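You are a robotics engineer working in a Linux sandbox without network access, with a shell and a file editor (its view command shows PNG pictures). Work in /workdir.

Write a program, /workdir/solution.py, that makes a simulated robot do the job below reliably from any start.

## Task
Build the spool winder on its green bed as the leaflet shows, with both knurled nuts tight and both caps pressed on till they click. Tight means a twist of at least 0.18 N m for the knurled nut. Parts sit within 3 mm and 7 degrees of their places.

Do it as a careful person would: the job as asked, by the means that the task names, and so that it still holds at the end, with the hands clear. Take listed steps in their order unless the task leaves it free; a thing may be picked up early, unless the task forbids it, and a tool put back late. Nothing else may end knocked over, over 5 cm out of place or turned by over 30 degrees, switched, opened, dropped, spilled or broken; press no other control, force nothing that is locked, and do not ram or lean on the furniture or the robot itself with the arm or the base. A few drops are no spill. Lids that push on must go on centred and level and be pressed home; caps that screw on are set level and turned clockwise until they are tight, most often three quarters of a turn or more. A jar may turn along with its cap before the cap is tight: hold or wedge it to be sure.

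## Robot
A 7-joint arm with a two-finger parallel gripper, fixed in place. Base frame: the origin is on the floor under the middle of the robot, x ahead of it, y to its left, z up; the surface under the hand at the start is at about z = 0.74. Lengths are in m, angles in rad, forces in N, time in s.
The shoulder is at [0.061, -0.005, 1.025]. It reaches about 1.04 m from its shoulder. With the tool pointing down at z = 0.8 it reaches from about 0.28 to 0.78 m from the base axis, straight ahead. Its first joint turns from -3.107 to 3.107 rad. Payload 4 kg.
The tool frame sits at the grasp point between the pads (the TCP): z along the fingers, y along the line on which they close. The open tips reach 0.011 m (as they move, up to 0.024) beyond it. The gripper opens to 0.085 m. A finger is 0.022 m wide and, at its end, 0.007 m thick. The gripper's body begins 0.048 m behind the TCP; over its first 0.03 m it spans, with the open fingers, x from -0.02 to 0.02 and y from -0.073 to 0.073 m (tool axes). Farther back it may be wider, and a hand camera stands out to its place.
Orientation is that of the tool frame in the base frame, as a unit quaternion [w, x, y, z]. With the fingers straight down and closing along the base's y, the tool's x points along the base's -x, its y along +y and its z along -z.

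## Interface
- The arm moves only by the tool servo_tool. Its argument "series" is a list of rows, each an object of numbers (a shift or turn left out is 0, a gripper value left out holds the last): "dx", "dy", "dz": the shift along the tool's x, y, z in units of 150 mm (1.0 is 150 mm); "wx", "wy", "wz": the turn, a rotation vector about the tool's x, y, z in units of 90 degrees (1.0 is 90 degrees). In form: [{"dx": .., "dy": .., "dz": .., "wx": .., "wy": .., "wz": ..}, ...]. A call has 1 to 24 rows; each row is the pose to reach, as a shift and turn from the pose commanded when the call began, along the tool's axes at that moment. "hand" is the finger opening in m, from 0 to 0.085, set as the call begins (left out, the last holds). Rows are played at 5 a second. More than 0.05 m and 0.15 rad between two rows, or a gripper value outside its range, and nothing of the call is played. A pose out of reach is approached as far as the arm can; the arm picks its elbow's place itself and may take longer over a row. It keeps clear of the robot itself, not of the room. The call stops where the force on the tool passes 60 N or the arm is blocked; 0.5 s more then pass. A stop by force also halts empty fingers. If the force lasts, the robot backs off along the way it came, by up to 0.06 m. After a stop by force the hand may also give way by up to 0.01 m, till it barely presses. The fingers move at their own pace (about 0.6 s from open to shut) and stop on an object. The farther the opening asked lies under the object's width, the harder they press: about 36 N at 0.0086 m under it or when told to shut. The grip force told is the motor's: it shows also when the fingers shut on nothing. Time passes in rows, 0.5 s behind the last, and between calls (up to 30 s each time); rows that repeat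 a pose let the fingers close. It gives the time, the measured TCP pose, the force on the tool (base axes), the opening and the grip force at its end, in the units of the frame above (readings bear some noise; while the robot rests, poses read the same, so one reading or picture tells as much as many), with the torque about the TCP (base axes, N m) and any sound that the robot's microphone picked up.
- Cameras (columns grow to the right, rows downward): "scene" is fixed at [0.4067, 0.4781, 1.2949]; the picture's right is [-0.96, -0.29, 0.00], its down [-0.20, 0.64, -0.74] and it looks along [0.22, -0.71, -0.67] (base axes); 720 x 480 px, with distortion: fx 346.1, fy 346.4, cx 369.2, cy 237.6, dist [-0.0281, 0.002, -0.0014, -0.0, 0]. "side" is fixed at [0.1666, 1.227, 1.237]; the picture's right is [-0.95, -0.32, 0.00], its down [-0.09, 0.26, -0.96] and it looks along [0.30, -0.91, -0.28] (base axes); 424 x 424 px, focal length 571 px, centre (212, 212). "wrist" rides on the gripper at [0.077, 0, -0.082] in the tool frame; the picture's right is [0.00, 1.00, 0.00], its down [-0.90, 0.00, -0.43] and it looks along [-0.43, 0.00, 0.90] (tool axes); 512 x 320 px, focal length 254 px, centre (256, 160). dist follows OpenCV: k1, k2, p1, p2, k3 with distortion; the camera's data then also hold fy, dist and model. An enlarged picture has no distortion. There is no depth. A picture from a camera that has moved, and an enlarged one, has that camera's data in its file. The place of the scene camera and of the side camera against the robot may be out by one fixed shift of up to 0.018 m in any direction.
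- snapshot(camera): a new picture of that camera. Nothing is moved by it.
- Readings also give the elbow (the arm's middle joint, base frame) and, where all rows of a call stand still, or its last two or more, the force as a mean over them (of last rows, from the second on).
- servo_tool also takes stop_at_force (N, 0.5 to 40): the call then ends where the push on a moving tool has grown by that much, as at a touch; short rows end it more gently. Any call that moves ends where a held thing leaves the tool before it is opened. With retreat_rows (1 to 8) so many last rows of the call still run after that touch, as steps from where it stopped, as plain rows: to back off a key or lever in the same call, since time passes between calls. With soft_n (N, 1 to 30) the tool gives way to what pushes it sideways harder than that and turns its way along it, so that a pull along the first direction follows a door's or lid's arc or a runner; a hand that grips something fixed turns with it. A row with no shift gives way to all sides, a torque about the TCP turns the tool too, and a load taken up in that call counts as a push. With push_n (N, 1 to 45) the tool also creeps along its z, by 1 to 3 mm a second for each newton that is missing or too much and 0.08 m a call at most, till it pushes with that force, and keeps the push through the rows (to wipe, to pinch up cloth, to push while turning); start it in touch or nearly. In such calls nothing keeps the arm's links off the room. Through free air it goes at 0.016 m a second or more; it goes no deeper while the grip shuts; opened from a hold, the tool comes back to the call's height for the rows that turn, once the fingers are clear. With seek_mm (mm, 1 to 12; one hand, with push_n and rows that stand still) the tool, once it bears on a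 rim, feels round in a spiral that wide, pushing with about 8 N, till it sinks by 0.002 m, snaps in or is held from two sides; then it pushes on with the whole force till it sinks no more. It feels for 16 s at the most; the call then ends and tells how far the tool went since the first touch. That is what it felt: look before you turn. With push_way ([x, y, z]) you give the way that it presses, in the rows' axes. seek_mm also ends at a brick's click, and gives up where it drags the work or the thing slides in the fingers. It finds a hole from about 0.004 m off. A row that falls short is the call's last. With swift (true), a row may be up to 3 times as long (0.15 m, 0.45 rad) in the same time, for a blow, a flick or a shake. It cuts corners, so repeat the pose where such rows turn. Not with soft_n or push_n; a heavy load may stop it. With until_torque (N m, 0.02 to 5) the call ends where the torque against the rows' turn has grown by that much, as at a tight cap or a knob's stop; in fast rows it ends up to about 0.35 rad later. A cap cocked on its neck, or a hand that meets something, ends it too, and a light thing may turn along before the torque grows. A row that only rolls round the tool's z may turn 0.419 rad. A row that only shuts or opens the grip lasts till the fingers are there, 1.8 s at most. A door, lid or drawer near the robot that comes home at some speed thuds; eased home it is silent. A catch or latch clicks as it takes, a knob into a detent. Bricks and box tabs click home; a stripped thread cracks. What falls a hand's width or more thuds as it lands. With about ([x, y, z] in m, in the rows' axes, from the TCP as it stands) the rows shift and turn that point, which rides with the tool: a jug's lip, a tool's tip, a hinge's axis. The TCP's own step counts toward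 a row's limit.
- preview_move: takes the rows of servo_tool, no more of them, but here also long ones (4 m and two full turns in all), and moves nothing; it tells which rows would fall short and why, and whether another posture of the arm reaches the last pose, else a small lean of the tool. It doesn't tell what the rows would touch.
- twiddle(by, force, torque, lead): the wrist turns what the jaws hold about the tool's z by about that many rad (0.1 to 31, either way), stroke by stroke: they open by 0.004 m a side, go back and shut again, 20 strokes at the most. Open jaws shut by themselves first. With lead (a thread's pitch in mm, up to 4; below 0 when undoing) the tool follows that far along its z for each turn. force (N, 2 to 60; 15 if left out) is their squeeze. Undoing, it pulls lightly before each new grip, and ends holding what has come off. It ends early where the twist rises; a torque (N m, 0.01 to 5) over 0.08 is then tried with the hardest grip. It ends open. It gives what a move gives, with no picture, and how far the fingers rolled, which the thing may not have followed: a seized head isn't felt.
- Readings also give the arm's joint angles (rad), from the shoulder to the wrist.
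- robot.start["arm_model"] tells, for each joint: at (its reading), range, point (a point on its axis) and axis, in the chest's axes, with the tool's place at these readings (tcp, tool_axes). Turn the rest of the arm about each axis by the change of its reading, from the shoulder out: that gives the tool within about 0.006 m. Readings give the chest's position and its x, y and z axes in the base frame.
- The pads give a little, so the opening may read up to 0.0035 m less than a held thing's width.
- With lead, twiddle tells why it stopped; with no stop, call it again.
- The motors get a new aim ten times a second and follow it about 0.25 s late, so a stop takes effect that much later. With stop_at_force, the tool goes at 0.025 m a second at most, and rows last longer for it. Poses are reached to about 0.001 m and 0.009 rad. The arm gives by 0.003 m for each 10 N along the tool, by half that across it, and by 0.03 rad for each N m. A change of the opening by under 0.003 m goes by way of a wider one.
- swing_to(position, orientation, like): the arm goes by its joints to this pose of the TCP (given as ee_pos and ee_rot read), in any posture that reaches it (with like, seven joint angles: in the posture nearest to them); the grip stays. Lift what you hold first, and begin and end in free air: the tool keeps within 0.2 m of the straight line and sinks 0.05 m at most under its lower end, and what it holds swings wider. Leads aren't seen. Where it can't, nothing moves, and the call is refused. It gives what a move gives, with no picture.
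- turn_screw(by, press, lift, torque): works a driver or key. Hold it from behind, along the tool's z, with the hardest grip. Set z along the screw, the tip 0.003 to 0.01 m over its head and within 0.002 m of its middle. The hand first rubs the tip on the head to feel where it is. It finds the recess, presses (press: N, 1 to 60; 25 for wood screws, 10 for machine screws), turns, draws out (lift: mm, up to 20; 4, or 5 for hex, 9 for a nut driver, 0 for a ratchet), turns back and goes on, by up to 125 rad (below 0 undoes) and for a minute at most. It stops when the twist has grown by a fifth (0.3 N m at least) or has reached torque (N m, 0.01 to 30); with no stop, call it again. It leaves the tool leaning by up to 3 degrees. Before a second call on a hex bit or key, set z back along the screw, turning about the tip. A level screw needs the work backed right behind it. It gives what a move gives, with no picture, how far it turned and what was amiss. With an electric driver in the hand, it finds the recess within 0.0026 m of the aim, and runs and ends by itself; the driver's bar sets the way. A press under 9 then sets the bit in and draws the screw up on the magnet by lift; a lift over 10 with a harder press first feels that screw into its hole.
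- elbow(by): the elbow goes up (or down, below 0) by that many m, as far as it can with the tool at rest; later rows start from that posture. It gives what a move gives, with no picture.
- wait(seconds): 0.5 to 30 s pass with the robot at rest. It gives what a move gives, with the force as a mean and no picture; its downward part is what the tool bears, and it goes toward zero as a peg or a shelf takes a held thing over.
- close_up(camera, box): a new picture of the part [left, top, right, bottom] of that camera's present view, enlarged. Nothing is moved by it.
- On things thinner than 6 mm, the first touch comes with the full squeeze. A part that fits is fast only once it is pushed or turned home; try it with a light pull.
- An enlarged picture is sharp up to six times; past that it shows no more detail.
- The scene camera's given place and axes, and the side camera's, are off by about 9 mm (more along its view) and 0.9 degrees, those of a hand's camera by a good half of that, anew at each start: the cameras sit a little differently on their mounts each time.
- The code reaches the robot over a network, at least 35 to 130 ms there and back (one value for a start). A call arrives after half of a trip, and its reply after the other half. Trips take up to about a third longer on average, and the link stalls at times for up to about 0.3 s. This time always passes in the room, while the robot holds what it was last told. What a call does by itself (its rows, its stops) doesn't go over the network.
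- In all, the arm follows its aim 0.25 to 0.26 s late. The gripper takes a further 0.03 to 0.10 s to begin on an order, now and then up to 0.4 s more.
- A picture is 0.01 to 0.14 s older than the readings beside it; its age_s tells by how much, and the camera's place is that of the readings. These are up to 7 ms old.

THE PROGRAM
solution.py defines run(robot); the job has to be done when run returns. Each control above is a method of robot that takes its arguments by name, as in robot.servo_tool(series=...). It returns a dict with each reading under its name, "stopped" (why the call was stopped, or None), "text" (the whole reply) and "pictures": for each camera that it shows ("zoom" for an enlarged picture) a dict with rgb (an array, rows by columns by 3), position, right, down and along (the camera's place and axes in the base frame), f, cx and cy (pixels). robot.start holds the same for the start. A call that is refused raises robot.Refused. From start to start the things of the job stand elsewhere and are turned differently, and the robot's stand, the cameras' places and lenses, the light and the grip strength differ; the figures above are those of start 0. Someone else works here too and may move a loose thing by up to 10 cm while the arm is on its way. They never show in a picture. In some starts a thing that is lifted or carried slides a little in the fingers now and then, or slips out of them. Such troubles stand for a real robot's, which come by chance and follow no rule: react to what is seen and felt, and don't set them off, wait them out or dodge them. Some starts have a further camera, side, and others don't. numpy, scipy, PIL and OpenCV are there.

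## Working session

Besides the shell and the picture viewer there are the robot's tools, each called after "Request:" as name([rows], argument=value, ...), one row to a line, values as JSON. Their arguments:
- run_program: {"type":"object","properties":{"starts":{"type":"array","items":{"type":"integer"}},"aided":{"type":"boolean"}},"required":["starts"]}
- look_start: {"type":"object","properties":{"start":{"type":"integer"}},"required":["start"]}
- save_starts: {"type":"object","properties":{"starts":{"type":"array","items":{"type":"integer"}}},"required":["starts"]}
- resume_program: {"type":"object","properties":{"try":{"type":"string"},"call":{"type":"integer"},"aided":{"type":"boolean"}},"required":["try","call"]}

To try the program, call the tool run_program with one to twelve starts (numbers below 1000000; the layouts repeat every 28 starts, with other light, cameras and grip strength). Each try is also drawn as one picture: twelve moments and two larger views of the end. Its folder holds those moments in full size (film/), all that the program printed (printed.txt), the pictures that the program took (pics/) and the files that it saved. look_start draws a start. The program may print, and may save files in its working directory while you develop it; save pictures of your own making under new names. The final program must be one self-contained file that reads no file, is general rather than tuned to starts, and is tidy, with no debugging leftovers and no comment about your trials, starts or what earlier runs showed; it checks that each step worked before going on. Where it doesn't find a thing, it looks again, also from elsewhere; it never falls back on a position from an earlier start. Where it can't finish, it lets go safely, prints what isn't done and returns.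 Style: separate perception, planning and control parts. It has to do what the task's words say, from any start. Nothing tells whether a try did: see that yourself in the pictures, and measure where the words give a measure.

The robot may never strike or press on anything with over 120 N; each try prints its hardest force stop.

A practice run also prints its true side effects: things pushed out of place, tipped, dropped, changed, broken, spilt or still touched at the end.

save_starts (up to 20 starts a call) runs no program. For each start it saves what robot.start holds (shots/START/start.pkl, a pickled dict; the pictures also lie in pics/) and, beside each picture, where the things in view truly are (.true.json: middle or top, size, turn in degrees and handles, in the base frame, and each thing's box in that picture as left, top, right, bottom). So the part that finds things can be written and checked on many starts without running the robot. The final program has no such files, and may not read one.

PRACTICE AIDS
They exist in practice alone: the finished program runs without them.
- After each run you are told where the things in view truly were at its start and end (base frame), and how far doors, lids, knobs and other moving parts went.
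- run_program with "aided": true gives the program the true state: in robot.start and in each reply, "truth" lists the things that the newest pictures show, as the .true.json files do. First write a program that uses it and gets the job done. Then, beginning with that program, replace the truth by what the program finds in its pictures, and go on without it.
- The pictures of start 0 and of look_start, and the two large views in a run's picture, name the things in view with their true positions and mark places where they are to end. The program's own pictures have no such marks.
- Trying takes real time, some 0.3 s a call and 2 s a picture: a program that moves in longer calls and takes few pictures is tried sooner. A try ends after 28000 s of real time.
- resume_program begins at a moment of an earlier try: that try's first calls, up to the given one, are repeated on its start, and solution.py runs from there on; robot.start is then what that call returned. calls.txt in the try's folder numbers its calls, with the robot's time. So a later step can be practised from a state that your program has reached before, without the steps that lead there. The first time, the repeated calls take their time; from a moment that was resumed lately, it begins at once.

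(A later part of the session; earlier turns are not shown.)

```bash
cd /workdir; awk '/===== crank cap/,/===== spool cap/' runs/033_start6/log.txt | cut -c1-200 | head -130
```

```text
[2390 #1035] ===== crank cap
[2396 #1038]   measure crank cap d [-4.6   4.56  0.  ] -0.0 s0.94 p0.98 err[-1  0  1] y0 t0
[2397 #1039]  grasp heading -165 tilt 0 lean 0 [ 0.    0.   20.49]
[2402 #1042]   measure crank cap d [-0.01  0.16  0.  ] -0.0 s0.93 p0.94 err[-1  0  1] y0 t0
[2406 #1046]   measure crank cap d [-0.26  0.02  0.  ] 0.0 s0.83 p0.96 err[-1 -1  0] y0 t0
[2406 #1046]  gripped 0.0207 21.9 [0.1 0.6 0.5]
[2410 #1048] DROP crank cap [0.55 0.13 0.83]
[2413 #1050] TROUBLE it is not in the fingers
[2413 #1051]   truth [([0.549, 0.13, 0.768], -27.0, 0)] tool [0.58 0.13 0.85]
[2443 #1068] STUDY crank cap score 0.77 [549. 129. 769.] lean 0 err[ 0 -1  1] y0 t0
[2466 #1073]   measure crank cap d [-0.41  0.06  0.  ] -0.0 s0.81 p0.89 err[-1 -1  1] y0 t0
[2469 #1074]  grasp heading 180 tilt 16 lean 0 [ 2.88  0.   24.33]
[2474 #1077]   measure crank cap d [-0.01  0.18  0.  ] 0.0 s0.35 p0.18 err[-1 -1  1] y0 t0
[2474 #1077] TROUBLE it is no longer where it was
[2474 #1078]   truth [([0.549, 0.13, 0.768], -27.0, 0)] tool [0.54 0.13 0.79]
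[2505 #1093]   elbow -0.08803626641492501 [ 0.01  0.6  -0.57  1.72  0.66  0.89  1.71]
[2506 #1094]    >> out of reach, approached as far as the arm can: row 1 [0.0, 0.5, 0.3] 0.0848
[2506 #1095] STUDY crank cap score 0.69 [549. 129. 769.] lean 0 err[ 0 -1  1] y0 t0
[2529 #1100]   measure crank cap d [-0.48  0.37  0.  ] -0.0 s0.83 p0.90 err[-1 -1  1] y0 t0
[2533 #1101]  grasp heading 180 tilt 16 lean 0 [ 2.88  0.   24.33]
[2538 #1104]   measure crank cap d [ 0.09 -0.15  0.  ] 0.0 s0.36 p0.18 err[-1 -1  1] y0 t0
[2538 #1104] TROUBLE it is no longer where it was
[2538 #1105]   truth [([0.549, 0.13, 0.768], -27.0, 0)] tool [0.54 0.13 0.79]
[2554 #1113]   elbow 0.08645878604481327 [ 0.54  0.57  0.59  1.74 -0.63  0.9  -1.73]
[2555 #1114]    >> out of reach, approached as far as the arm can: row 1 [-0.8, -0.3, -0.2] 0.0852
[2570 #1121]   elbow -0.0831183067216903 [ 0.03  0.6  -0.53  1.71  0.62  0.89  1.76]
[2571 #1122]    >> out of reach, approached as far as the arm can: row 1 [-0.3, -0.6, -0.1] 0.0852
[2571 #1123] STUDY crank cap score 0.70 [549. 129. 769.] lean 0 err[ 0 -1  1] y0 t0
[2593 #1126]   measure crank cap d [ 0.31 -0.05  0.  ] -0.0 s0.92 p1.00 err[ 0 -1  1] y0 t0
[2597 #1127]  grasp heading -15 tilt 16 lean 0 [-6.73  0.   25.43]
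[2602 #1130]   measure crank cap d [0.01 0.39 0.  ] -0.0 s0.92 p0.99 err[0 0 1] y0 t0
[2606 #1134]   measure crank cap d [-0.26 -0.19  0.  ] -0.0 s0.80 p0.97 err[0 1 0] y0 t0
[2606 #1134]  gripped 0.0208 22.2 [ 0.  -0.5  0.1]
[2610 #1135]  park [0.48 0.08 0.74] lean 0
[2618 #1139]   held crank cap d [-0.74 -0.07  0.97] [ 0.16 -0.1   0.  ] s0.93 err[0 0 1] y0 t0 0.0208
[2625 #1144]    >> stopped in row 11: touch [-0.7, 0.3, 0.3] 0.0208
[2634 #1151]   measure crank cap d [-0.56 -0.03  0.  ] -0.0 s0.95 p0.98 err[-1 -1  1] y0 t0
[2635 #1152]  grasp heading -150 tilt 0 lean 0 [ 0.    0.   20.49]
[2640 #1155]   measure crank cap d [-0.02 -0.17  0.  ] -0.0 s0.92 p0.94 err[-1 -1  1] y0 t0
[2645 #1160]   measure crank cap d [-0.2 -0.2  0. ] 0.0 s0.90 p0.96 err[-1 -1  0] y0 t0
[2645 #1160]  gripped 0.0213 21.9 [ 0.4 -0.1  0.1]
[2650 #1163]   held crank cap d [-0.1   0.02  0.12] [-0.07  2.83 -0.  ] s0.83 err[-1  0  0] y0 t0 0.0213
[2655 #1168]    >> stopped in row 3: touch [-0.4, 0.7, 1.2] 0.0213
[2655 #1168]  lowered [0.07 0.72 9.48] [-0.4  0.7  1.2]
[2656 #1169]    >> stopped in row 3: touch [-0.2, -0.2, 0.6] 0.0213
[2656 #1169]  lowered [-0.43  0.92  9.28] [-0.2 -0.2  0.6]
[2673 #1170]    >> mean force: [-0.6, -0.27, 7.75] | the tool went since the first touch: [0.0008, 0.0008, -0.0017] [-2.8, 0.2, 8.2] 0.0213
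[2675 #1171]    >> stopped in row 3: touch [-0.4, 0.4, 0.3] 0.0213
[2675 #1171]  lowered [0.59 1.15 7.37] [-0.4  0.4  0.3]
[2676 #1172]    >> stopped in row 4: touch [-0.2, 0.1, 0.4] 0.0213
[2676 #1172]  lowered [-0.11  1.35  7.37] [-0.2  0.1  0.4]
[2693 #1173]    >> mean force: [-0.48, -0.15, 7.87] | the tool went since the first touch: [0.0005, 0.001, -0.0001] [-2.2, 0.0, 8.3] 0.0213
[2694 #1174]    >> stopped in row 3: touch [-0.3, 0.4, 0.5] 0.0213
[2694 #1174]  lowered [0.69 1.44 7.08] [-0.3  0.4  0.5]
[2696 #1175]    >> stopped in row 4: touch [-0.1, 0.4, 0.9] 0.0213
[2696 #1175]  lowered [-0.25  0.84  6.87] [-0.1  0.4  0.9]
[2713 #1176]    >> mean force: [-0.87, -0.05, 7.84] | the tool went since the first touch: [-0.0002, 0.001, -0.0002] [-2.6, -0.4, 8.6] 0.0213
[2713 #1176] TROUBLE it does not click
[2713 #1177]   truth [([0.579, 0.137, 0.823], -163.0, 0)] tool [0.58 0.14 0.84]
[2715 #1178]  park [0.48 0.08 0.74] lean 0
[2718 #1181]   held crank cap d [-0.69  0.03 -1.78] [-0.01  3.03  0.  ] s0.87 err[-1 -1 -3] y0 t0 0.0213
[2722 #1183]    >> stopped in row 11: touch [0.0, -0.2, 0.7] 0.0213
[2731 #1190]   measure crank cap d [-0.23 -0.06  0.  ] -0.0 s0.93 p0.98 err[-1  0  1] y0 t0
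[2733 #1191]  grasp heading -150 tilt 0 lean 0 [ 0.    0.   20.49]
[2738 #1194]   measure crank cap d [ 0.32 -0.09  0.  ] -0.0 s0.93 p0.94 err[-1  0  1] y0 t0
[2742 #1198]   measure crank cap d [-0.61 -0.02  0.  ] 0.0 s0.92 p0.96 err[-1  0  0] y0 t1
[2742 #1198]  gripped 0.0207 21.4 [0.2 0.5 0.3]
[2747 #1201]   held crank cap d [-0.13  0.01  0.15] [ 0.04  2.93 -0.  ] s0.87 err[-1 -1  0] y0 t1 0.0207
[2752 #1206]    >> stopped in row 4: touch [0.0, -0.8, 1.0] 0.0207
[2752 #1206]  lowered [-0.33  0.42  9.21] [ 0.  -0.8  1. ]
[2753 #1207]    >> stopped in row 3: touch [0.5, 0.1, -0.1] 0.0207
[2753 #1207]  lowered [-0.63  0.42  8.81] [ 0.5  0.1 -0.1]
[2770 #1208]    >> mean force: [-0.1, -0.11, 7.79] | the tool went since the first touch: [0.0017, -0.0007, -0.0019] [0.4, -0.4, 6.8] 0.0207
[2772 #1209]    >> stopped in row 4: touch [0.2, 0.1, 0.6] 0.0207
[2772 #1209]  lowered [ 0.28 -0.16  7.01] [0.2 0.1 0.6]
[2773 #1210]    >> stopped in row 4: touch [0.0, 0.3, -0.5] 0.0207
[2773 #1210]  lowered [-0.79 -0.04  7.  ] [ 0.   0.3 -0.5]
[2790 #1211]    >> mean force: [0.09, -0.04, 7.9] | the tool went since the first touch: [0.0004, 0.001, 0.0] [-2.4, -1.1, 8.5] 0.0207
[2791 #1212]    >> stopped in row 3: touch [1.2, 0.3, -0.5] 0.0207
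[2791 #1212]  lowered [-0.13  0.89  6.91] [ 1.2  0.3 -0.5]
[2793 #1213]    >> stopped in row 4: touch [0.1, 0.2, 0.6] 0.0207
[2793 #1213]  lowered [-0.13  0.69  6.71] [0.1 0.2 0.6]
[2810 #1214]    >> mean force: [-0.09, 0.05, 7.8] | the tool went since the first touch: [-0.0001, 0.0014, -0.0001] [-0.9, -2.2, 7.8] 0.0207
[2810 #1214] TROUBLE it does not click
[2810 #1215]   truth [([0.579, 0.137, 0.823], 167.0, 0)] tool [0.58 0.14 0.84]
[2812 #1216]  park [0.48 0.08 0.74] lean 0
[2816 #1219]   held crank cap d [-0.61 -0.   -1.91] [0.01 4.52 0.  ] s0.80 err[-1 -1 -3] y0 t0 0.0207
[2820 #1222]    >> stopped in row 11: touch [-0.2, 0.4, 0.6] 0.0207
[2830 #1229]   measure crank cap d [-0.33 -0.21  0.  ] 0.0 s0.94 p0.97 err[-1 -1  1] y0 t0
[2831 #1230]  grasp heading -150 tilt 0 lean 0 [ 0.    0.   20.49]
[2836 #1233]   measure crank cap d [-0.06 -0.03  0.  ] -0.0 s0.95 p0.94 err[-1 -1  1] y0 t0
[2840 #1237]   measure crank cap d [ 0.08 -0.58  0.  ] 0.0 s0.90 p0.96 err[-1  0  0] y0 t0
[2840 #1237]  gripped 0.0208 21.8 [ 0.3 -0.6 -0.2]
[2846 #1241]   held crank cap d [-0.21 -0.01  0.18] [-0.02  4.   -0.  ] s0.91 err[-1 -1  0] y0 t1 0.0208
[2851 #1246]    >> stopped in row 4: touch [-0.3, -0.2, 0.3] 0.0208
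[2851 #1246]  lowered [-1.1   0.99  9.15] [-0.3 -0.2  0.3]
[2852 #1247]    >> stopped in row 3: touch [-0.9, -0.5, 0.6] 0.0208
[2852 #1247]  lowered [0.15 1.19 9.06] [-0.9 -0.5  0.6]
[2869 #1248]    >> mean force: [-0.06, -0.4, 7.76] | the tool went since the first touch: [-0.0035, 0.0003, -0.0025] [-0.7, -2.1, 9.1] 0.0208
[2871 #1249]    >> stopped in row 3: touch [-0.1, -1.2, -0.1] 0.0208
[2871 #1249]  lowered [-3.91  1.49  6.27] [-0.1 -1.2 -0.1]
[2872 #1250]    >> stopped in row 3: touch [-0.3, 0.3, 0.1] 0.0208
[2872 #1250]  lowered [-4.24  2.52  6.26] [-0.3  0.3  0.1]
[2889 #1251]    >> mean force: [-0.16, -0.28, 7.87] | the tool went since the first touch: [0.0004, 0.0004, 0.0] [-0.7, 0.4, 8.2] 0.0208
[2890 #1252]    >> stopped in row 3: touch [-0.8, -0.2, 0.5] 0.0208
[2890 #1252]  lowered [-3.48  1.49  6.26] [-0.8 -0.2  0.5]
[2891 #1253]    >> stopped in row 3: touch [-0.2, -0.4, 0.4] 0.0208
[2891 #1253]  lowered [-4.1   0.83  6.46] [-0.2 -0.4  0.4]
[2908 #1254]    >> mean force: [-0.14, 0.0, 7.9] | the tool went since the first touch: [0.0013, -0.0011, 0.0001] [-0.3, 0.0, 8.5] 0.0208
[2908 #1254] TROUBLE it does not click
[2908 #1255]   truth [([0.576, 0.135, 0.823], 158.0, 0)] tool [0.58 0.13 0.84]
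[2910 #1256]  park [0.48 0.08 0.74] lean 0
[2914 #1259]   held crank cap d [-1.07  0.01 -2.28] [-0.    4.43  0.  ] s0.83 err[ 0 -1 -4] y0 t0 0.0208
[2918 #1261]    >> stopped in row 11: touch [0.1, 0.0, 1.4] 0.0208
[2927 #1268]   measure crank cap d [-0.19 -0.86  0.  ] -0.0 s0.95 p0.98 err[-1  0  1] y0 t0
[2929 #1269]  grasp heading -150 tilt 0 lean 0 [ 0.    0.   20.49]
[2934 #1272]   measure crank cap d [-0.06 -0.07  0.  ] -0.0 s0.93 p0.95 err[-1  0  1] y0 t0
[2938 #1277]   measure crank cap d [ 0.34 -0.6   0.  ] 0.0 s0.94 p0.96 err[-1  0  0] y0 t0
[2938 #1277]  gripped 0.0209 21.3 [ 0.   0.3 -0.6]
[2943 #1280]   held crank cap d [-0.08 -0.01  0.09] [-0.04  2.49  0.  ] s0.92 err[-1  0  0] y0 t0 0.0209
[2946 #1282]    >> stopped in row 3: touch [-0.1, 0.3, 0.9] 0.0209
[2946 #1282]  lowered [-0.36 -0.13  9.35] [-0.1  0.3  0.9]
[2947 #1283]    >> stopped in row 3: touch [0.9, 0.1, 1.2] 0.0209
[2947 #1283]  lowered [0.6  0.08 9.45] [0.9 0.1 1.2]
[2964 #1284]    >> mean force: [-0.14, 0.05, 7.69] | the tool went since the first touch: [-0.0008, -0.0028, -0.0027] [0.9, -5.1, 8.4] 0.0209
[2965 #1285]    >> stopped in row 2: touch [0.7, -0.4, 0.7] 0.0209
[2965 #1285]  lowered [-1.42  1.    6.36] [ 0.7 -0.4  0.7]
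[2966 #1286]    >> stopped in row 3: touch [0.2, 0.2, 1.2] 0.0209
[2966 #1286]  lowered [-1.66  1.7   6.25] [0.2 0.2 1.2]
[2983 #1287]    >> mean force: [-0.4, -0.33, 7.54] | the tool went since the first touch: [0.003, -0.0019, -0.0097] | heard: snap | stopped in row 3: it sank and bears again, or is held from two sides
```

```bash
cd /workdir; awk '/===== crank cap/,0' runs/033_start6/log.txt | cut -c1-260 | sed -n 126,200p; cat runs/033_start6/printed.txt | tail -40 | cut -c1-250; grep -n "lowered" runs/033_start6/log.txt | head -40 | cut -c1-120
```

```text
[2965 #1285]    >> stopped in row 2: touch [0.7, -0.4, 0.7] 0.0209
[2965 #1285]  lowered [-1.42  1.    6.36] [ 0.7 -0.4  0.7]
[2966 #1286]    >> stopped in row 3: touch [0.2, 0.2, 1.2] 0.0209
[2966 #1286]  lowered [-1.66  1.7   6.25] [0.2 0.2 1.2]
[2983 #1287]    >> mean force: [-0.4, -0.33, 7.54] | the tool went since the first touch: [0.003, -0.0019, -0.0097] | heard: snap | stopped in row 3: it sank and bears again, or is held from two sides; the commanded pose is now the measured one [1.1, 0.5, -1.2
[2989 #1292]   seated crank cap d [ 0.45 -0.4   1.36] -0.0 s0.95 p0.99 err[0 0 1] y0 t0
[2989 #1292] cpu 67
[2989 #1292] ===== spool cap
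[2995 #1295]   measure spool cap d [-0.01 -0.14  0.  ] -0.0 s0.89 p0.98 err[-1  0  0] y0 t0
[2998 #1296]  grasp heading -165 tilt 0 lean 0 [ 0.    0.   20.63]
[3003 #1299]   measure spool cap d [-0.75 -0.13  0.  ] 0.0 s0.89 p0.95 err[-2  0  0] y0 t0
[3006 #1303]   measure spool cap d [ 0.19 -0.68  0.  ] 0.0 s0.88 p0.96 err[ 0  0 -1] y0 t0
[3006 #1303]  gripped 0.0168 21.6 [-0.3 -0.8 -0.4]
[3011 #1305] DROP spool cap [0.48 0.04 0.83]
[3012 #1306]    >> heard: thud [0.2, -0.1, 0.7] 0.029
[3014 #1307] TROUBLE it is not in the fingers
[3014 #1308]   truth [([0.49, 0.038, 0.747], 91.0, 0)] tool [0.58 0.04 0.86]
[3043 #1326] STUDY spool cap score 0.76 [489.  38. 747.] lean 0 err[-1  0  0] y0 t0
[3059 #1329]   measure spool cap d [-0.07  0.1   0.  ] -0.0 s0.92 p0.97 err[-1  0  0] y0 t0
[3061 #1330]  grasp heading -165 tilt 0 lean 0 [ 0.    0.   20.63]
[3066 #1333]   measure spool cap d [-0.37 -0.19  0.  ] 0.0 s0.91 p0.94 err[-1  0  0] y0 t0
[3070 #1337]   measure spool cap d [-0.1   0.16  0.  ] 0.0 s0.97 p0.95 err[-1  0 -1] y0 t0
[3070 #1337]  gripped 0.0168 21.5 [-0.7  0.2  0.6]
[3075 #1340]   held spool cap d [-0.07 -0.04  0.18] [ 0.02 -0.72 -0.  ] s0.82 err[-1  0  0] y0 t0 0.0168
[3078 #1342]  lowered [ 1.03 -0.09  1.  ] [-0.4 -0.5  5.5]
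[3079 #1343]    >> heard: snap [-3.8, -0.1, 12.9] 0.0168
[3079 #1343]  pressed 14 -0.6895709585408305 [-3.8 -0.1 12.9]
[3085 #1348]   seated spool cap d [-0.08 -0.32  1.55] 0.0 s0.81 p0.95 err[-1  0  1] y0 t0
[3085 #1348] cpu 19
[3093 #1354] END large gear [ 0.  1. 39.] yaw -166 tilt 0
[3093 #1354] END medium gear [58.  1. 20.] yaw 147 tilt 0
[3093 #1354] END spindle gear [95.  1. 49.] yaw 121 tilt 0
[3093 #1354] END gear bridge [47. -0. 32.] yaw -0 tilt 0
[3093 #1354] END spacer [-52.   1.  20.] yaw 133 tilt 0
[3093 #1354] END spacer [143.  -0.  20.] yaw -165 tilt 0
[3093 #1354] END crank handle [23.  6. 76.] yaw 13 tilt 1
[3093 #1354] END bare spool [94. -0. 58.] yaw 104 tilt 0
[3093 #1354] END thread guide [67. 68. 46.] yaw 179 tilt 0
[3093 #1354] END cone disc [137.  62.  17.] yaw -121 tilt 0
[3093 #1354] END silk cone [136.  61.  59.] yaw 60 tilt 0
[3093 #1354] END knurled nut [143.   1.  43.] yaw 122 tilt 0
[3093 #1354] END knurled nut [-51.   1.  43.] yaw 35 tilt 0
[3093 #1354] END crank cap [ 0.  1. 74.] yaw -143 tilt 0
[3093 #1354] END spool cap [95.  1. 86.] yaw 169 tilt 0
medium gear: it is not in the fingers
spacer: the robot refused servo_tool: row 1 steps farther than a row can; nothing moved
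knurled nut: it is not in the fingers
thread guide: it is not in the fingers
crank handle: it is not in the fingers
bare spool: it is not in the fingers
crank cap: it is not in the fingers
crank cap: it is no longer where it was
crank cap: it is no longer where it was
crank cap: it does not click
crank cap: it does not click
crank cap: it does not click
spool cap: it is not in the fingers
31:[145 #93]  lowered [ 1.15  0.46 16.25] [ 1.3 -1.2 -1.8]
33:[146 #94]  lowered [ 1.15  0.46 16.15] [ 2.7 -1.3 -0.7]
36:[165 #96]  lowered [ 2.71  1.01 12.55] [ 2.6 -0.4  0.1]
38:[170 #98]  lowered [ 2.45  0.55 11.86] [3.8 0.6 1.5]
41:[189 #100]  lowered [ 2.01  0.32 10.48] [1.1 0.4 0.4]
43:[194 #102]  lowered [2.32 0.23 9.97] [4.6 1.6 2. ]
75:[353 #186]  lowered [0.81 0.17 5.66] [0.2 0.8 0.1]
77:[354 #187]  lowered [0.77 0.14 5.46] [0.6 0.5 0.5]
80:[373 #189]  lowered [1.12 1.58 2.46] [ 0.6 -0.4  0. ]
81:[378 #191]  lowered [1.36 1.76 0.36] [-5.1  0.3 11.5]
92:[418 #217]  lowered [ 0.27  0.1  -0.19] [3.9 0.1 0.1]
117:[595 #298]  lowered [ 0.49  0.74 -0.82] [-0.8 -1.5  3.7]
127:[648 #325]  lowered [ 0.29  0.67 -0.85] [-0.5 -0.2  5.7]
139:[705 #356]  lowered [0.46 0.04 0.28] [0.7 0.  3.7]
150:[742 #380]  lowered [ 0.42 -0.13 16.26] [-0.6  2.5 -0.9]
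151:[744 #381]  lowered [ 0.25 -0.32 -0.95] [-0.1  0.9  2.7]
178:[865 #441]  lowered [0.12 0.24 7.72] [0.  1.6 0.3]
207:[1135 #498]  lowered [0.49 0.26 7.38] [ 0.1  1.  -0.6]
246:[1468 #585]  lowered [0.36 0.06 9.08] [ 0.3 -0.5  0.6]
248:[1470 #586]  lowered [0.86 0.16 8.98] [-0.3 -0.6  0.1]
250:[1481 #588]  lowered [-2.04  5.36 -2.72] [ 0.2 -0.9 -1.1]
274:[1640 #669]  lowered [ 0.73 -0.01 -1.27] [3.6 0.2 2. ]
287:[1716 #712]  lowered [ 0.21  0.84 -2.13] [-1.8  1.7  0.8]
295:[1745 #731]  lowered [ 0.5  -0.62 -1.1 ] [-0.9 -0.2  0.9]
336:[1968 #838]  lowered [1.16 0.26 9.51] [-0.7  0.3  1.6]
338:[1969 #839]  lowered [1.39 0.2  9.51] [-0.1 -0.2  0.4]
341:[1988 #841]  lowered [1.22 1.06 9.01] [ 0.7 -0.4  0.6]
343:[1994 #843]  lowered [0.85 2.2  9.11] [-0.8  0.1  1.5]
346:[2012 #845]  lowered [-0.6  -0.99  8.22] [-0.9  0.4  1.4]
348:[2018 #847]  lowered [-2.14 -0.63  7.91] [-0.7 -0.3  0.6]
407:[2350 #1008]  lowered [0.61 0.04 1.52] [ 0.1 -0.5  1. ]
418:[2384 #1030]  lowered [0.82 0.7  0.77] [-0.2 -0.1  1.1]
464:[2655 #1168]  lowered [0.07 0.72 9.48] [-0.4  0.7  1.2]
466:[2656 #1169]  lowered [-0.43  0.92  9.28] [-0.2 -0.2  0.6]
469:[2675 #1171]  lowered [0.59 1.15 7.37] [-0.4  0.4  0.3]
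471:[2676 #1172]  lowered [-0.11  1.35  7.37] [-0.2  0.1  0.4]
474:[2694 #1174]  lowered [0.69 1.44 7.08] [-0.3  0.4  0.5]
476:[2696 #1175]  lowered [-0.25  0.84  6.87] [-0.1  0.4  0.9]
490:[2752 #1206]  lowered [-0.33  0.42  9.21] [ 0.  -0.8  1. ]
492:[2753 #1207]  lowered [-0.63  0.42  8.81] [ 0.5  0.1 -0.1]
```

```bash
cd /workdir; cat src/55_scout.py; sed -n 1,140p src/34_finding.py
```

```text
# ---------------------------------------------------------------------------
# Control: looking about
# ---------------------------------------------------------------------------

class Scout:
    """Carries the camera about to find the bed and the parts, and keeps the scene up to date."""

    LOOKOUTS = [np.array([x, y, 0]) for y in (0, -0.15, 0.15, -0.29, 0.29) for x in (0.04, 0.21, -0.13)]

    def __init__(self, arm):
        self.arm, self.scene = arm, None

    @property
    def space(self):
        return Space(self.arm.reach, self.scene)

    def find_bed(self):
        """Find the bed, and by its pins the camera's true seat on the hand."""
        arm = self.arm
        sideways = np.clip(arm.tool.p[1], -0.12, 0.12) - arm.tool.p[1]
        arm.feel(np.array([0, np.clip(sideways, -0.06, 0.06), 0]), 15, 0.005)
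        spots = [np.array([x, y, TABLE]) for y in (0, 0.15, -0.12) for x in (0.55, 0.45)]
        arm.swing(arm.overlook(spots[0], 0.41) or arm.tool)
        arm.grip(0.085)
        for spot in spots:
            for distance in (0.41, 0.36, 0.36):
                arm.move(arm.overlook(spot, distance) or arm.aim)
                view = arm.look()
                arm.tint = view.tint = commonest_colour(view)
                middle, bed = find_green(view)
                dev_view('bed', view, BED if bed else None, bed)  # DEV
                if bed is not None and self.study_bed(bed):
                    return
                if middle is None:
                    break
                spot = middle - [0.04, 0, 0]
        raise Trouble("the bed was not found")

    def study_bed(self, bed):
        arm, views = self.arm, []
        middle = bed(BED_MIDDLE)
        for heading, tilts in ((90, [0]), (180, [20]), (270, [0]), (180, [-10, 0, 10])):
            poses = [arm.looking_pose(middle + 0.02 * UP, tool_axes(*np.radians([heading, tilt])), 0.28)
                     for tilt in tilts]
            for pose in list(filter(arm.reach.allows, poses))[:1]:
                arm.move(pose)
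                for ends in ((-0.065, 0.06), (0.055, 0.178)):
                    views.append(arm.look(bed([[x, y, 0.014] for x in ends for y in (-0.036, 0.086)]), 0.004))
        for side in (-0.15, 0.15):
            arm.move(arm.overlook(middle + [-0.055, side, 0], 0.3) or arm.aim)
            views.append(arm.look(bed(BED.hull)))
        mount, bed, share = max((calibrate(views, bed.turned(end, middle)) for end in (0, np.pi)),
                                key=lambda fit: fit[2])
        dev('mount', dev_pose(mount), 'bed', dev_pose(bed), '%.2f' % share, len(views))  # DEV
        if share > 0.5:
            arm.mount, self.scene = mount, Scene(Pose([*bed.p[:2], TABLE], bed.R))
        return share > 0.5

    def lookout(self, offset, distance=0.36, known_free=False):
        """A pose for looking down at about that offset from the bed's middle, or None if there is no room."""
        poses = (self.arm.overlook(self.scene.middle + offset * [share, 1, 1], distance) for share in (1, 0.75, 0.5))
        return next((pose for pose in poses if pose is not None
                     and (known_free or self.space.clearance(hand_balls(85), pose) > 0.01)), None)

    def survey(self):
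        """Look the table over from the bed outward, going only where earlier pictures have shown room."""
        for offset in self.LOOKOUTS:
            pose = self.lookout(offset, known_free=offset[1] == 0)
            if pose is not None:
                self.arm.move(pose)
                self.scan()
            else: dev('skip', offset)  # DEV

    def scan(self):
        """Take a wide picture, which is returned, and an enlarged one of each upright thing that may be a lacking part."""
        arm, scene = self.arm, self.scene
        wide, examined = self.overview(), []
        for hint in sight_parts(wide, list(filter(scene.lacks, KINDS)), scene.unexplained(wide)):
            fresh = all(np.linalg.norm(level(hint.middle - spot)) > 0.015 for spot in examined)
            if hint.score > 0.3 and fresh and scene.lacks(hint.kind):
                examined.append(hint.middle)
                close = arm.look(hint.hull, 0.018)
                part = identify(close, hint.middle, scene.unexplained(close))
                dev_identified(close, hint, part)  # DEV
                if part is not None and scene.lacks(part.kind):
                    scene.add(part)
        return wide

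    def overview(self):
        """Take a wide picture, and note the free space that it shows and the parts that it shows to be gone."""
        wide = self.arm.look()
        dev_view('scan', wide, tint=wide.tint)  # DEV
        self.scene.surroundings.carve(wide)
        self.scene.forget_missing(wide)
        return wide

    def find(self, kind, near):
        """A loose part of that kind, or None.

        One that has gone missing is sought, first round the place `near`, and in a second round from lower down.
        """
        arm, scene, studied = self.arm, self.scene, []
        offsets = sorted(self.LOOKOUTS, key=lambda offset: np.linalg.norm(level(scene.middle + offset - near)))
        rounds = [(offset, 0.36) for offset in offsets] + [(offset - [0.05, 0.04, 0], 0.28) for offset in offsets]
        for count, (offset, distance) in enumerate(rounds):
            if not scene.lacks(kind) or count >= 4 and any(part.kind is kind for part in scene.loose):
                break
            pose = self.lookout(offset, distance)
            if pose is not None and arm.can_travel(self.space, pose):
                arm.travel(self.space, pose)
                arm.grip(0.085)
                self.seek_fallen(self.overview() if count < len(offsets) else self.scan(), near, studied)
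        return next((part for part in scene.loose if part.kind is kind), None)

    def seek_fallen(self, wide, near, studied):
        """Study the patches in a wide picture that may be lacking parts, but for those `studied` twice already."""
        scene = self.scene
        for kind in filter(scene.lacks, KINDS):
            lines = [wide.on_plane(pixel, TABLE + np.arange(4, 90, 2.0)[:, None] * MM)
                     for pixel in scene.stray_patches(wide, kind)]
            for line in sorted(lines, key=lambda line: np.linalg.norm(line[8] - near))[:2]:
                repeats = sum(other is kind and np.linalg.norm(spot - line[8]) < 0.03 for other, spot in studied)
                if repeats < 2 and scene.lacks(kind):
                    studied.append((kind, line[8]))
                    part = self.study(kind, line, 1.0 * repeats)
                    if part is not None:
                        scene.add(part)

    def vantages(self, spot, distance, first_heading):
        """Up to three poses for looking at a spot from sides as unlike as can be."""
        arm, space, chosen = self.arm, self.space, []
        poses = [arm.looking_pose(spot, tool_axes(first_heading + np.radians(heading), np.radians(tilt)), distance)
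                 for tilt in (-12, 0, 15, 30, 45) for heading in range(0, 360, 30)]
        sides = [(pose, unit(pose(arm.camera_on_tool.p) - spot)) for pose in poses
                 if arm.reach.allows(pose) and space.clearance(arm.balls, pose) > 0.015]
        while sides and len(chosen) < 3:
            taken = [side for _, side in chosen] or [UP]
            chosen.append(max(sides, key=lambda option: min(angle_between(option[1], side) for side in taken)))
        return sorted((pose for pose, _ in chosen), key=arm.reach.roll)

    def study(self, kind, line, first_heading):
        """The part of that kind that lies somewhere on a line of sight, or None."""
        arm, scene, size, views = self.arm, self.scene, kind.shape.size, []
        for pose in self.vantages(line[8], 0.21 + size / 3, first_heading):
            if arm.can_travel(self.space, pose):
                arm.travel(self.space, pose)
                views.append(arm.look(line[:40 if scene.is_over_bed(line[8]) else 24], 0.7 * size))
        if len(views) < 2:
            return None
        part = Study(kind, views, scene, line).solve()
        if part.upright and kind.detail:
            part.pose = yaw_by_detail(kind, views[0], part.pose)
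        dev_studied(arm, part, views, line, scene)  # DEV
        return part if part.score > (0.33 if part.upright else 0.45) and scene.could_bear(part) else None

    def measure(self, part, reach, yaw_doubt):
        """Fit a loose part anew in an enlarged picture, which is returned; None if the part is not there."""
        view = self.arm.look(part.hull, reach + 0.003)
        pose, share = fit_standing(part.kind, view, part.pose, reach, yaw_doubt if part.upright else 0,
                                   self.scene.hider(part))
        dev_measured('measure', view, part, pose, share, Part(part.kind, pose).paint_share(view))  # DEV
        if not Part(part.kind, pose).shows_in(view, share):
            return None
        part.pose = pose
        return view

    def find_seated(self, kind, goal):
        """The part that an enlarged picture shows on a seat, or None."""
        view = self.arm.look(goal(kind.shape.hull), 0.008)
        pose, share = fit_seated(kind, view, goal, self.scene.hider())
        part = Part(kind, pose)
        dev_measured('seated', view, Part(kind, goal), pose, share, part.paint_share(view))  # DEV
        return part if part.shows_in(view, share) else None


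# ---------------------------------------------------------------------------
# Perception: finding things by their paint
# ---------------------------------------------------------------------------

@dataclass(eq=False)
class Part:
    kind: Kind
    pose: Pose
    score: float = 0.0

    @property
    def hull(self):
        return self.pose(self.kind.shape.hull)

    @property
    def middle(self):
        return self.pose(self.kind.shape.middle)

    @property
    def upright(self):
        return self.pose.lean < 0.01

    @property
    def painted(self):
        return [self.pose(solid.corners) for solid in self.kind.painted]

    def paint_share(self, view):
        """How much of the part's place in a picture shows its paint."""
        body = view.cover(self.painted) & view.clear
        return view.shows(self.kind.paints)[body].sum() / max(1, body.sum())

    def shows_in(self, view, edge_share):
        """Whether a picture bears the part out, by its paint and by the share of its outline that lies on edges."""
        paint = self.paint_share(view)
        return edge_share > 0.7 or paint > 0.2 and 2 * edge_share + paint > 1.55


def commonest_colour(view):
    colours = view.colour[view.clear]
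    counts, *edges = np.histogram2d(colours[:, 0], colours[:, 1], 60, [(-0.3, 0.3)] * 2)
    peak = np.unravel_index(ndimage.gaussian_filter(counts, 1).argmax(), counts.shape)
    hue = [edge[k] + 0.005 for edge, k in zip(edges, peak)]
    return np.median(colours[np.linalg.norm(colours[:, :2] - hue, axis=1) < 0.025], 0)


def blobs(mask, least):
    """The pixels (column, row) of each connected patch that has at least so many."""
    count, labels, stats, _ = cv2.connectedComponentsWithStats(mask.astype(np.uint8))
    return [np.argwhere(labels == k)[:, ::-1] for k in range(1, count) if stats[k, cv2.CC_STAT_AREA] >= least]


def find_green(view):
    """The middle of the largest green patch, and the bed's pose if that patch is all of it."""
    patches = blobs(ndimage.binary_opening(view.shows(["green"]), iterations=2), 1000)
    if not patches:
        return None, None
    points = view.on_plane(max(patches, key=len), TABLE + BED_TOP * MM)[:, :2]
    (x, y), sides, degrees = cv2.minAreaRect(points.astype(np.float32))
    middle, yaw = np.array([x, y, TABLE]), np.radians(degrees + 90 * (sides[1] > sides[0]))
    if np.abs(np.sort(sides)[::-1] - np.ptp(PLATE.outline, axis=0)).max() > 0.015:
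        return middle, None
    poses = [Pose(middle, about_z(angle)) @ Pose(-BED_MIDDLE) for angle in (yaw, yaw + np.pi)]
    return middle, max(poses, key=lambda pose: slide_to_edges(BED_PINS, view, pose, 0.008)[1])


def match_paint(view, kind, pose, reach, visible):
    """Shift a part by up to `reach` to where it best covers its paint; the score is their overlap."""
    middle = Part(kind, pose).middle
    scale = view.pixel_size(middle)
    bodies = Part(kind, pose).painted
    body = view.cover(bodies)
    if not view.inside(view.project(np.concatenate(bodies)), -0.004 / scale).all() or body.sum() < 20:
        return Part(kind, pose)
    band, span = int(0.005 / scale) + 1, int(reach / scale) + 1
    left, top, width, height = cv2.boundingRect(body.astype(np.uint8))

    def window(mask, border):
        padded = np.pad(mask, border)
        return padded[top:top + height + 2 * border, left:left + width + 2 * border].astype(np.float32)

    def overlap(mask, stencil):
        return cv2.matchTemplate(window(mask, band + span), stencil, cv2.TM_CCORR)

    body = window(body, band)
    rim = (widened(body, band) & ~widened(body, 1)).astype(np.float32)
    painted = view.shows(kind.paints) & visible
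    score = overlap(painted, body) / (np.maximum(overlap(visible, body), 0.85 * body.sum()) + overlap(painted, rim))
    ground = overlap(view.shows(["table"]) & visible, rim) / (overlap(visible, rim) + 1)
    score *= np.clip(ground / 0.4, 0, 1)
    row, column = np.unravel_index(score.argmax(), score.shape)
    seen = view.on_plane(view.project(middle) + [column - span, row - span], middle[2])
    return Part(kind, pose.shifted(seen - middle), float(score.max()))


def sight_parts(view, kinds, visible):
    """Where the visible pixels suggest upright parts of those kinds, the likeliest first."""
    sightings = []
    for kind in kinds:
        foot, shape = TABLE + kind.rest * MM, kind.shape
        height = foot + kind.painted[0 if kind.symmetry == 1 else -1].top / 2
        for patch in blobs(view.shows(kind.paints[:1]) & visible, 20):
            points = view.on_plane(patch, height)
            centre, spread = points.mean(0), np.ptp(points[:, :2], axis=0).max()
            if not 0.7 * shape.radius < spread < 2.5 * shape.radius + shape.height:
                continue
            yaws = [0.0]
            if kind.symmetry == 1:
                axis = np.linalg.eigh(np.cov(points[:, :2].T))[1][:, 1]
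                yaws = np.arctan2(axis[1], axis[0]) + np.add.outer([0, np.pi], [-0.1, 0, 0.1]).ravel()
            guesses = [Pose([*centre[:2], foot], about_z(yaw)) @ Pose([*-kind.painted[0].at, 0]) for yaw in yaws]
            sightings.append(max((match_paint(view, kind, guess, spread / 3, visible) for guess in guesses),
                                 key=lambda part: part.score))
    return sorted(sightings, key=lambda part: -part.score)


def identify(view, spot, visible):
    """The part that an enlarged picture shows at that spot, judged by paint and edges, or None."""
    parts = []
    for part in sight_parts(view, KINDS, visible):
        if part.score > 0.4 and np.linalg.norm(level(part.middle - spot)) < 0.02:
            kind = part.kind
            ends = (0, np.pi) if kind.symmetry == 1 else (0,)
            pose, share = max((fit_standing(kind, view, part.pose.turned(end, part.middle), 0.004,
                                            0.15 if kind.symmetry == 1 else np.pi) for end in ends),
                              key=lambda fit: fit[1])
            parts.append(Part(kind, pose, part.score * share))
            dev_note(kind.name, '%.2f %.2f' % (part.score, share))  # DEV
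    return max((part for part in parts if part.score > 0.35), key=lambda part: part.score, default=None)


# ---------------------------------------------------------------------------
# Perception: the scene
# ---------------------------------------------------------------------------

class Surroundings:
    """How high all that is no part of the kit stands. What no picture has shown to be free counts as solid."""

    CELL = np.array([0.005, 0.005, 0.01])
    LEVELS = 50
    LEAFLET_SLOPE, LEAFLET_HALF_WIDTH = 1.38, 0.28
```

```bash
cd /workdir; for f in runs/0[123]*/log.txt; do awk -v f=$(dirname $f | sed 's/runs.//') '/===== /{c=($0 ~ /cap/); k=$4} c && /lowered|went since|held .* cap|seated/{ printf "%s %s %s\n", f, k, $0}' $f; done | cut -c1-170 | grep -v "033_start6" | awk '{print}' | grep -v "seated" | sed 's/  */ /g' | awk '/held/{h=$0; sub(/.*err/,"err",h); next} {print $0, h; h=""}' | head -150
```

```text
018_start26 crank [1260 #544] lowered [-0.16 -0.88 0.77] [ 1.7 -1.5 1.9] err[0 0 0] y0 t0 0.0206
018_start7 crank [1180 #531] lowered [0.54 0.02 1.23] [-0.8 -1.2 1.6] err[ 0 -1 0] y0 t0 0.0207
018_start7 spool [1244 #576] lowered [0.42 0.41 1.15] [-2.5 -0.2 4.5] err[0 0 0] y0 t0 0.0168
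024_start2 crank [1224 #526] lowered [ 0.06 -0.1 1.13] [-1.2 -0.2 1.2] err[ 1 1 -1] y0 t0 0.0208
024_start2 spool [1257 #549] lowered [-0.24 -0.05 2.03] [-1.9 1.1 6.5] err[0 0 0] y0 t0 0.0166
024_start21 crank [1153 #500] lowered [-0.02 0.48 1.34] [-0.8 0.4 -0.1] err[0 0 0] y0 t0 0.0208
024_start21 spool [1227 #549] lowered [0.33 0.06 1.3 ] [-0.9 -0.4 3.7] err[0 0 0] y0 t0 0.0168
024_start22 crank [1100 #479] lowered [-0.02 -0.62 1.25] [ 0.1 -0.1 0.8] err[1 0 0] y0 t0 0.0208
024_start22 spool [1130 #501] lowered [-1.12 -0.72 3.71] [0.9 0.7 1.2] err[ 0 0 -1] y0 t0 0.017
024_start22 spool [1132 #502] lowered [-0.57 -0.76 2.62] [ 0.7 1. -0.5] 
024_start9 crank [1238 #574] lowered [0.12 0.59 1.52] [0.3 1.3 0.3] err[0 0 0] y0 t1 0.0208
024_start9 spool [1312 #625] lowered [ 0.79 -0.83 1.35] [-2.3 1.2 5.6] err[0 0 0] y0 t0 0.0169
025_start11 crank [4120 #1773] lowered [ 0.05 -0.56 0.96] [-1.2 -1.5 1.5] err[1 0 0] y0 t0 0.0208
025_start11 spool [4231 #1834] lowered [ 0.51 -0.78 2.55] [ 0.1 0.8 -0.2] err[1 0 0] y0 t0 0.0168
025_start4 crank [3718 #1579] lowered [0.84 0.07 1.4 ] [ 0.6 -0.8 0.3] err[-1 0 0] y0 t0 0.021
025_start6 crank [3142 #1375] lowered [0.42 0.16 0.81] [ 0.6 -0.6 4.8] err[0 0 0] y0 t0 0.0211
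025_start6 spool [3235 #1433] lowered [0.48 0.16 0.88] [-1.1 -0.3 1.1] err[-1 0 -1] y0 t0 0.0169
029_start118 crank [1067 #455] lowered [ 0.92 -0.01 1.47] [ 1.3 -0.3 1.1] err[0 0 0] y0 t0 0.0207
029_start118 spool [1103 #481] lowered [ 0.53 -1.03 1.46] [-0.7 -0.2 0.7] err[0 0 0] y0 t1 0.0166
029_start120 crank [1929 #581] lowered [0.25 0.74 0.99] [0.2 0.5 0.7] err[0 1 0] y0 t0 0.0207
029_start120 spool [1963 #605] lowered [ 1.76 -1.07 6.74] [ 0.5 -0.3 0.1] err[-1 0 0] y0 t0 0.0168
029_start120 spool [1964 #606] lowered [ 1.17 -0.38 5.74] [ 0.8 -0.1 0.5] 
029_start120 spool [1979 #607] >> mean force: [-1.66, 0.39, 7.59] | the tool went since the first touch: [-0.005, 0.0034, -0.0012] | heard: snap | stopped in row 3: it 
033_start11 crank [2084 #926] lowered [-0.11 -0.24 1.15] [-0.8 -0.3 1. ] err[0 0 0] y0 t0 0.0209
033_start11 spool [2387 #1078] lowered [ 1.23 -0.04 4.05] [-0.4 -0.2 1.5] err[1 0 0] y0 t0 0.017
033_start11 spool [2389 #1079] lowered [0.93 0.06 2.95] [ 0. -1. -0.3] 
033_start120 crank [2758 #1217] lowered [-0.2 -0.02 0.69] [-0.3 0. 0.7] err[0 0 0] y0 t0 0.0207
033_start120 spool [2860 #1278] lowered [ 0.74 -0.27 1.28] [-0.1 0.3 1.5] err[0 0 0] y0 t0 0.0166
033_start4 crank [3804 #1588] lowered [ 0.22 -0.21 1.09] [0.9 0.4 1. ] err[0 0 0] y0 t1 0.0208
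```

```bash
cd /workdir; awk '/===== knurled nut/{n++} n==1' runs/033_start4/log.txt | cut -c1-200 | grep -v "stopped in row" | head -90
```

```text
[560 #309] ===== knurled nut
[570 #314]   measure knurled nut d [ 0.19 -0.69  0.  ] -0.0 s0.75 p0.91 err[0 0 0] y0 t0
[572 #315]  grasp heading 165 tilt 0 lean 0 [ 0.    0.   19.27]
[577 #318]   measure knurled nut d [0.21 0.17 0.  ] -0.0 s0.79 p0.96 err[0 0 0] y0 t0
[581 #323]   measure knurled nut d [-0.33 -0.44  0.  ] 0.0 s0.76 p0.98 err[0 0 0] y0 t0
[581 #323]  gripped 0.0247 41.0 [0.  0.2 0.5]
[591 #326] DROP knurled nut [0.54 0.18 0.86]
[595 #328] TROUBLE it is not in the fingers
[595 #329]   truth [([0.703, 0.311, 0.752], -127.0, 90), ([0.52, -0.086, 0.747], -18.0, 0)] tool [0.53 0.24 0.82]
[631 #349] STUDY knurled nut score 0.72 [702. 312. 752.] lean 90 err[-1  1  0] y0 t90
[652 #351]   elbow 0.0836516118493518 [ 0.7   0.56  0.55  1.92 -0.41  0.77  0.95]
[653 #352]    >> out of reach, approached as far as the arm can: row 1 [0.1, 0.5, -0.6] 0.085
[658 #353]   elbow 0.11354570336208453 [ 0.78  0.66  0.71  1.81 -0.58  0.9  -0.25]
[659 #354]    >> out of reach, approached as far as the arm can: row 1 [0.6, 0.4, -0.9] 0.085
[664 #357]   measure knurled nut d [-0.14  0.04  0.  ] 0.7 s0.85 p0.92 err[-1  1  0] y0 t90
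[669 #358]  grasp heading 144 tilt 74 lean 90 [ 0.14  0.   20.12]
[674 #361]   measure knurled nut d [0.16 0.05 0.  ] -1.3 s0.83 p0.91 err[-1  1  0] y0 t90
[678 #365]   measure knurled nut d [0.02 0.48 0.  ] 1.0 s0.88 p0.95 err[-1  0  0] y0 t90
[678 #365]  gripped 0.0247 40.7 [-0.7  0.4 -0.2]
[680 #366]  park [0.47 0.31 0.74] lean 26
[690 #370]   elbow -0.07913612783788311 [ 0.06  1.01 -0.46  1.17 -0.25  1.29  1.99]
[691 #371]    >> out of reach, approached as far as the arm can: row 1 [0.3, 0.0, -0.1] 0.0247
[696 #374]   held knurled nut d [-0.11  0.02  0.16] [ 0.01 -0.05 -0.  ] s0.91 err[-1  0  0] y0 t25 0.0247
[720 #388]   elbow 0.1351188471265995 [ 0.33  0.74  0.82  1.75 -0.65  0.95  0.5 ]
[722 #389]    >> out of reach, approached as far as the arm can: row 1 [0.4, 0.7, 1.1] 0.0337
[724 #392]   measure knurled nut d [ 0.   -0.58  0.  ] -0.0 s0.84 p0.91 err[0 0 0] y0 t0
[725 #393]  grasp heading 165 tilt 0 lean 0 [ 0.    0.   19.27]
[730 #396]   measure knurled nut d [-0.28 -0.03  0.  ] 0.0 s0.73 p0.96 err[-1  0  0] y0 t0
[735 #401]   measure knurled nut d [0.18 0.28 0.  ] -0.0 s0.70 p0.98 err[0 1 0] y0 t0
[735 #401]  gripped 0.0248 40.6 [ 0.5 -0.2  0.9]
[747 #405]   held knurled nut d [-0.31 -0.04  0.36] [-0.04 -0.37  0.  ] s0.91 err[ 0 -1  0] y0 t1 0.0248
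[753 #410]  lowered [ 0.35 -1.25  7.01] [-0.6 -2.6 -0.3]
[763 #414]  caught True 5.910875643940772 [ 3.2 -1.6  0.1]
[766 #416]   unwind -2.1112551276428784 -1.559
[768 #417]   elbow 0.12475745276056449 [ 0.89  0.85  0.73  1.56 -0.66  0.98 -1.47]
[769 #418]    >> out of reach, approached as far as the arm can: row 1 [0.1, -0.3, -0.6] 0.0366
[833 #423]    >> fingers rolled: 13.963 | strokes: 5 [0.1, -0.9, -0.1] 0.0378
[833 #423]  twiddled 0.28 [ 0.71 -0.81  4.53] -2.859
[835 #424]   unwind -3.401009444152324 -2.859
[899 #427]    >> fingers rolled: 13.963 | strokes: 5 [-0.2, 0.6, 0.2] 0.0389
[899 #427]  twiddled 0.28 [ 1.33 -0.62  2.33] -2.843
[901 #428]   unwind -3.3873055068018996 -2.843
[943 #431]    >> fingers rolled: 5.201 | strokes: 4 | stopped: the twist at the wrist rose to the torque asked for [0.5, 0.1, 0.1] 0.0387
[943 #431]  twiddled 0.28 [-0.35 -1.11  0.63] -0.262
[948 #435]  tight? 0.09 -0.00200928196563277 [-0.04, -0.04, 0.04]
[954 #440]   seated knurled nut d [ 0.26 -0.09  1.16] -0.0 s0.84 p0.83 err[0 1 1] y0 t0
[976 #451]   elbow -0.09617192818730454 [-0.08  0.6  -0.58  1.9   0.46  0.77  1.23]
[977 #452]    >> out of reach, approached as far as the arm can: row 1 [-0.3, -0.5, -1.3] 0.0848
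[982 #454] STUDY knurled nut score 0.79 [472. 310. 747.] lean 0 err[0 0 0] y0 t0
[1004 #460]   measure knurled nut d [-0.6  -0.09  0.  ] -0.0 s0.84 p0.90 err[-1  0  0] y0 t0
[1005 #461]  grasp heading 180 tilt 0 lean 0 [ 0.    0.   19.27]
[1010 #464]   measure knurled nut d [-0.01 -0.05  0.  ] 0.0 s0.72 p0.96 err[-1  0  0] y0 t0
[1015 #469]   measure knurled nut d [-0.04  1.52  0.  ] 0.0 s0.72 p0.98 err[-1  1  0] y0 t0
[1015 #469]  gripped 0.026 40.5 [ 0.3 -0.1 -0.2]
[1026 #473]   held knurled nut d [-0.55 -0.    0.63] [ 0.01 -0.79 -0.  ] s0.87 err[0 0 0] y0 t0 0.026
[1028 #475]  lowered [-0.49 -0.36 13.  ] [-0.6 -0.4 -0.1]
[1039 #479]  caught False 14.99809361440163 [-0.3  0.2 -0.5]
[1051 #482]   elbow -0.07528322806369195 [ 0.23  0.8  -0.42  1.5   0.39  0.94  2.13]
[1052 #483]    >> out of reach, approached as far as the arm can: row 1 [0.2, -0.5, -1.0] 0.026
[1054 #484]  lowered [-1.83 -0.47 12.91] [-0.4 -0.2  1.4]
[1071 #485]    >> mean force: [-0.35, -0.5, 7.5] | the tool went since the first touch: [-0.0007, 0.001, -0.0001] [-4.1, -0.5, 7.9] 0.026
[1081 #489]  caught False 15.402592822980287 [-0.1  0.6 -0.8]
[1095 #493]  lowered [-2.46 -0.7  13.02] [-1.5 -0.1  0.5]
[1112 #494]    >> mean force: [-0.37, -0.17, 7.51] | the tool went since the first touch: [0.0006, -0.0015, -0.0001] [0.1, -4.7, 7.8] 0.026
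[1123 #498]  caught False 15.81018748797469 [-0.1  0.3 -0.1]
[1135 #501]   elbow -0.08548841549171905 [ 0.19  0.81 -0.48  1.49  0.43  0.96  2.11]
[1137 #502]    >> out of reach, approached as far as the arm can: row 1 [-0.2, 0.4, -0.3] 0.026
[1137 #502] TROUBLE its thread does not catch
[1137 #503]   truth [([0.528, 0.235, 0.804], 151.0, 1), ([0.53, 0.236, 0.783], 171.0, 0)] tool [0.53 0.24 0.82]
[1139 #504]  park [0.43 0.17 0.74] lean 0
[1147 #506]   elbow 0.09139212802508821 [ 0.82  0.65  0.57  2.   -0.57  0.66  0.46]
[1149 #507]    >> out of reach, approached as far as the arm can: row 1 [0.2, -0.4, -1.1] 0.026
[1149 #508]   held knurled nut d [ 0.26  0.07 -0.42] [-0.02 -0.26  0.  ] s0.93 err[-1  1 -1] y0 t0 0.026
[1164 #519]   measure knurled nut d [ 0.18 -0.09  0.  ] -0.0 s0.82 p0.91 err[0 0 0] y0 t0
[1166 #520]  grasp heading -150 tilt 0 lean 0 [ 0.    0.   19.27]
[1171 #523]   measure knurled nut d [-0.09  0.05  0.  ] 0.0 s0.77 p0.96 err[0 0 0] y0 t0
[1175 #528]   measure knurled nut d [-0.23  0.27  0.  ] 0.0 s0.73 p0.98 err[-1  0  0] y0 t0
[1175 #528]  gripped 0.0256 40.7 [-0.2  0.9  0.3]
[1185 #531]   elbow -0.10212493918956397 [ 0.14  0.84 -0.57  1.5   0.52  0.96  2.04]
[1187 #532]    >> out of reach, approached as far as the arm can: row 1 [0.4, 0.4, 0.4] 0.0256
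[1187 #533]   held knurled nut d [-0.08  0.01  0.2 ] [-0.06  0.02  0.  ] s0.89 err[0 0 0] y0 t0 0.0256
[1192 #538]  lowered [ 0.13  0.61 10.82] [-0.4  0.3 -0.8]
[1202 #542]  caught False 13.119298795366218 [-0.4 -0.5  0.3]
[1216 #546]  lowered [-0.32 -1.05 10.43] [-0.8  0.8  1.2]
[1233 #547]    >> mean force: [-0.13, -0.34, 7.47] | the tool went since the first touch: [0.0001, -0.0006, -0.0001] [0.4, -5.0, 9.4] 0.0248
[1244 #551]  caught False 13.024650423255734 [ 0.5  0.3 -0.1]
[1256 #554]   elbow -0.0807908075896118 [ 0.21  0.81 -0.45  1.51  0.42  0.93  2.11]
[1257 #555]    >> out of reach, approached as far as the arm can: row 1 [0.1, -0.3, -0.1] 0.0248
[1259 #556]  lowered [-0.88 -0.87 10.53] [-0.7 -0.7  0.9]
[1276 #557]    >> mean force: [0.05, -0.38, 7.51] | the tool went since the first touch: [0.0007, 0.0013, -0.0001] [-2.1, -2.9, 8.7] 0.0248
```

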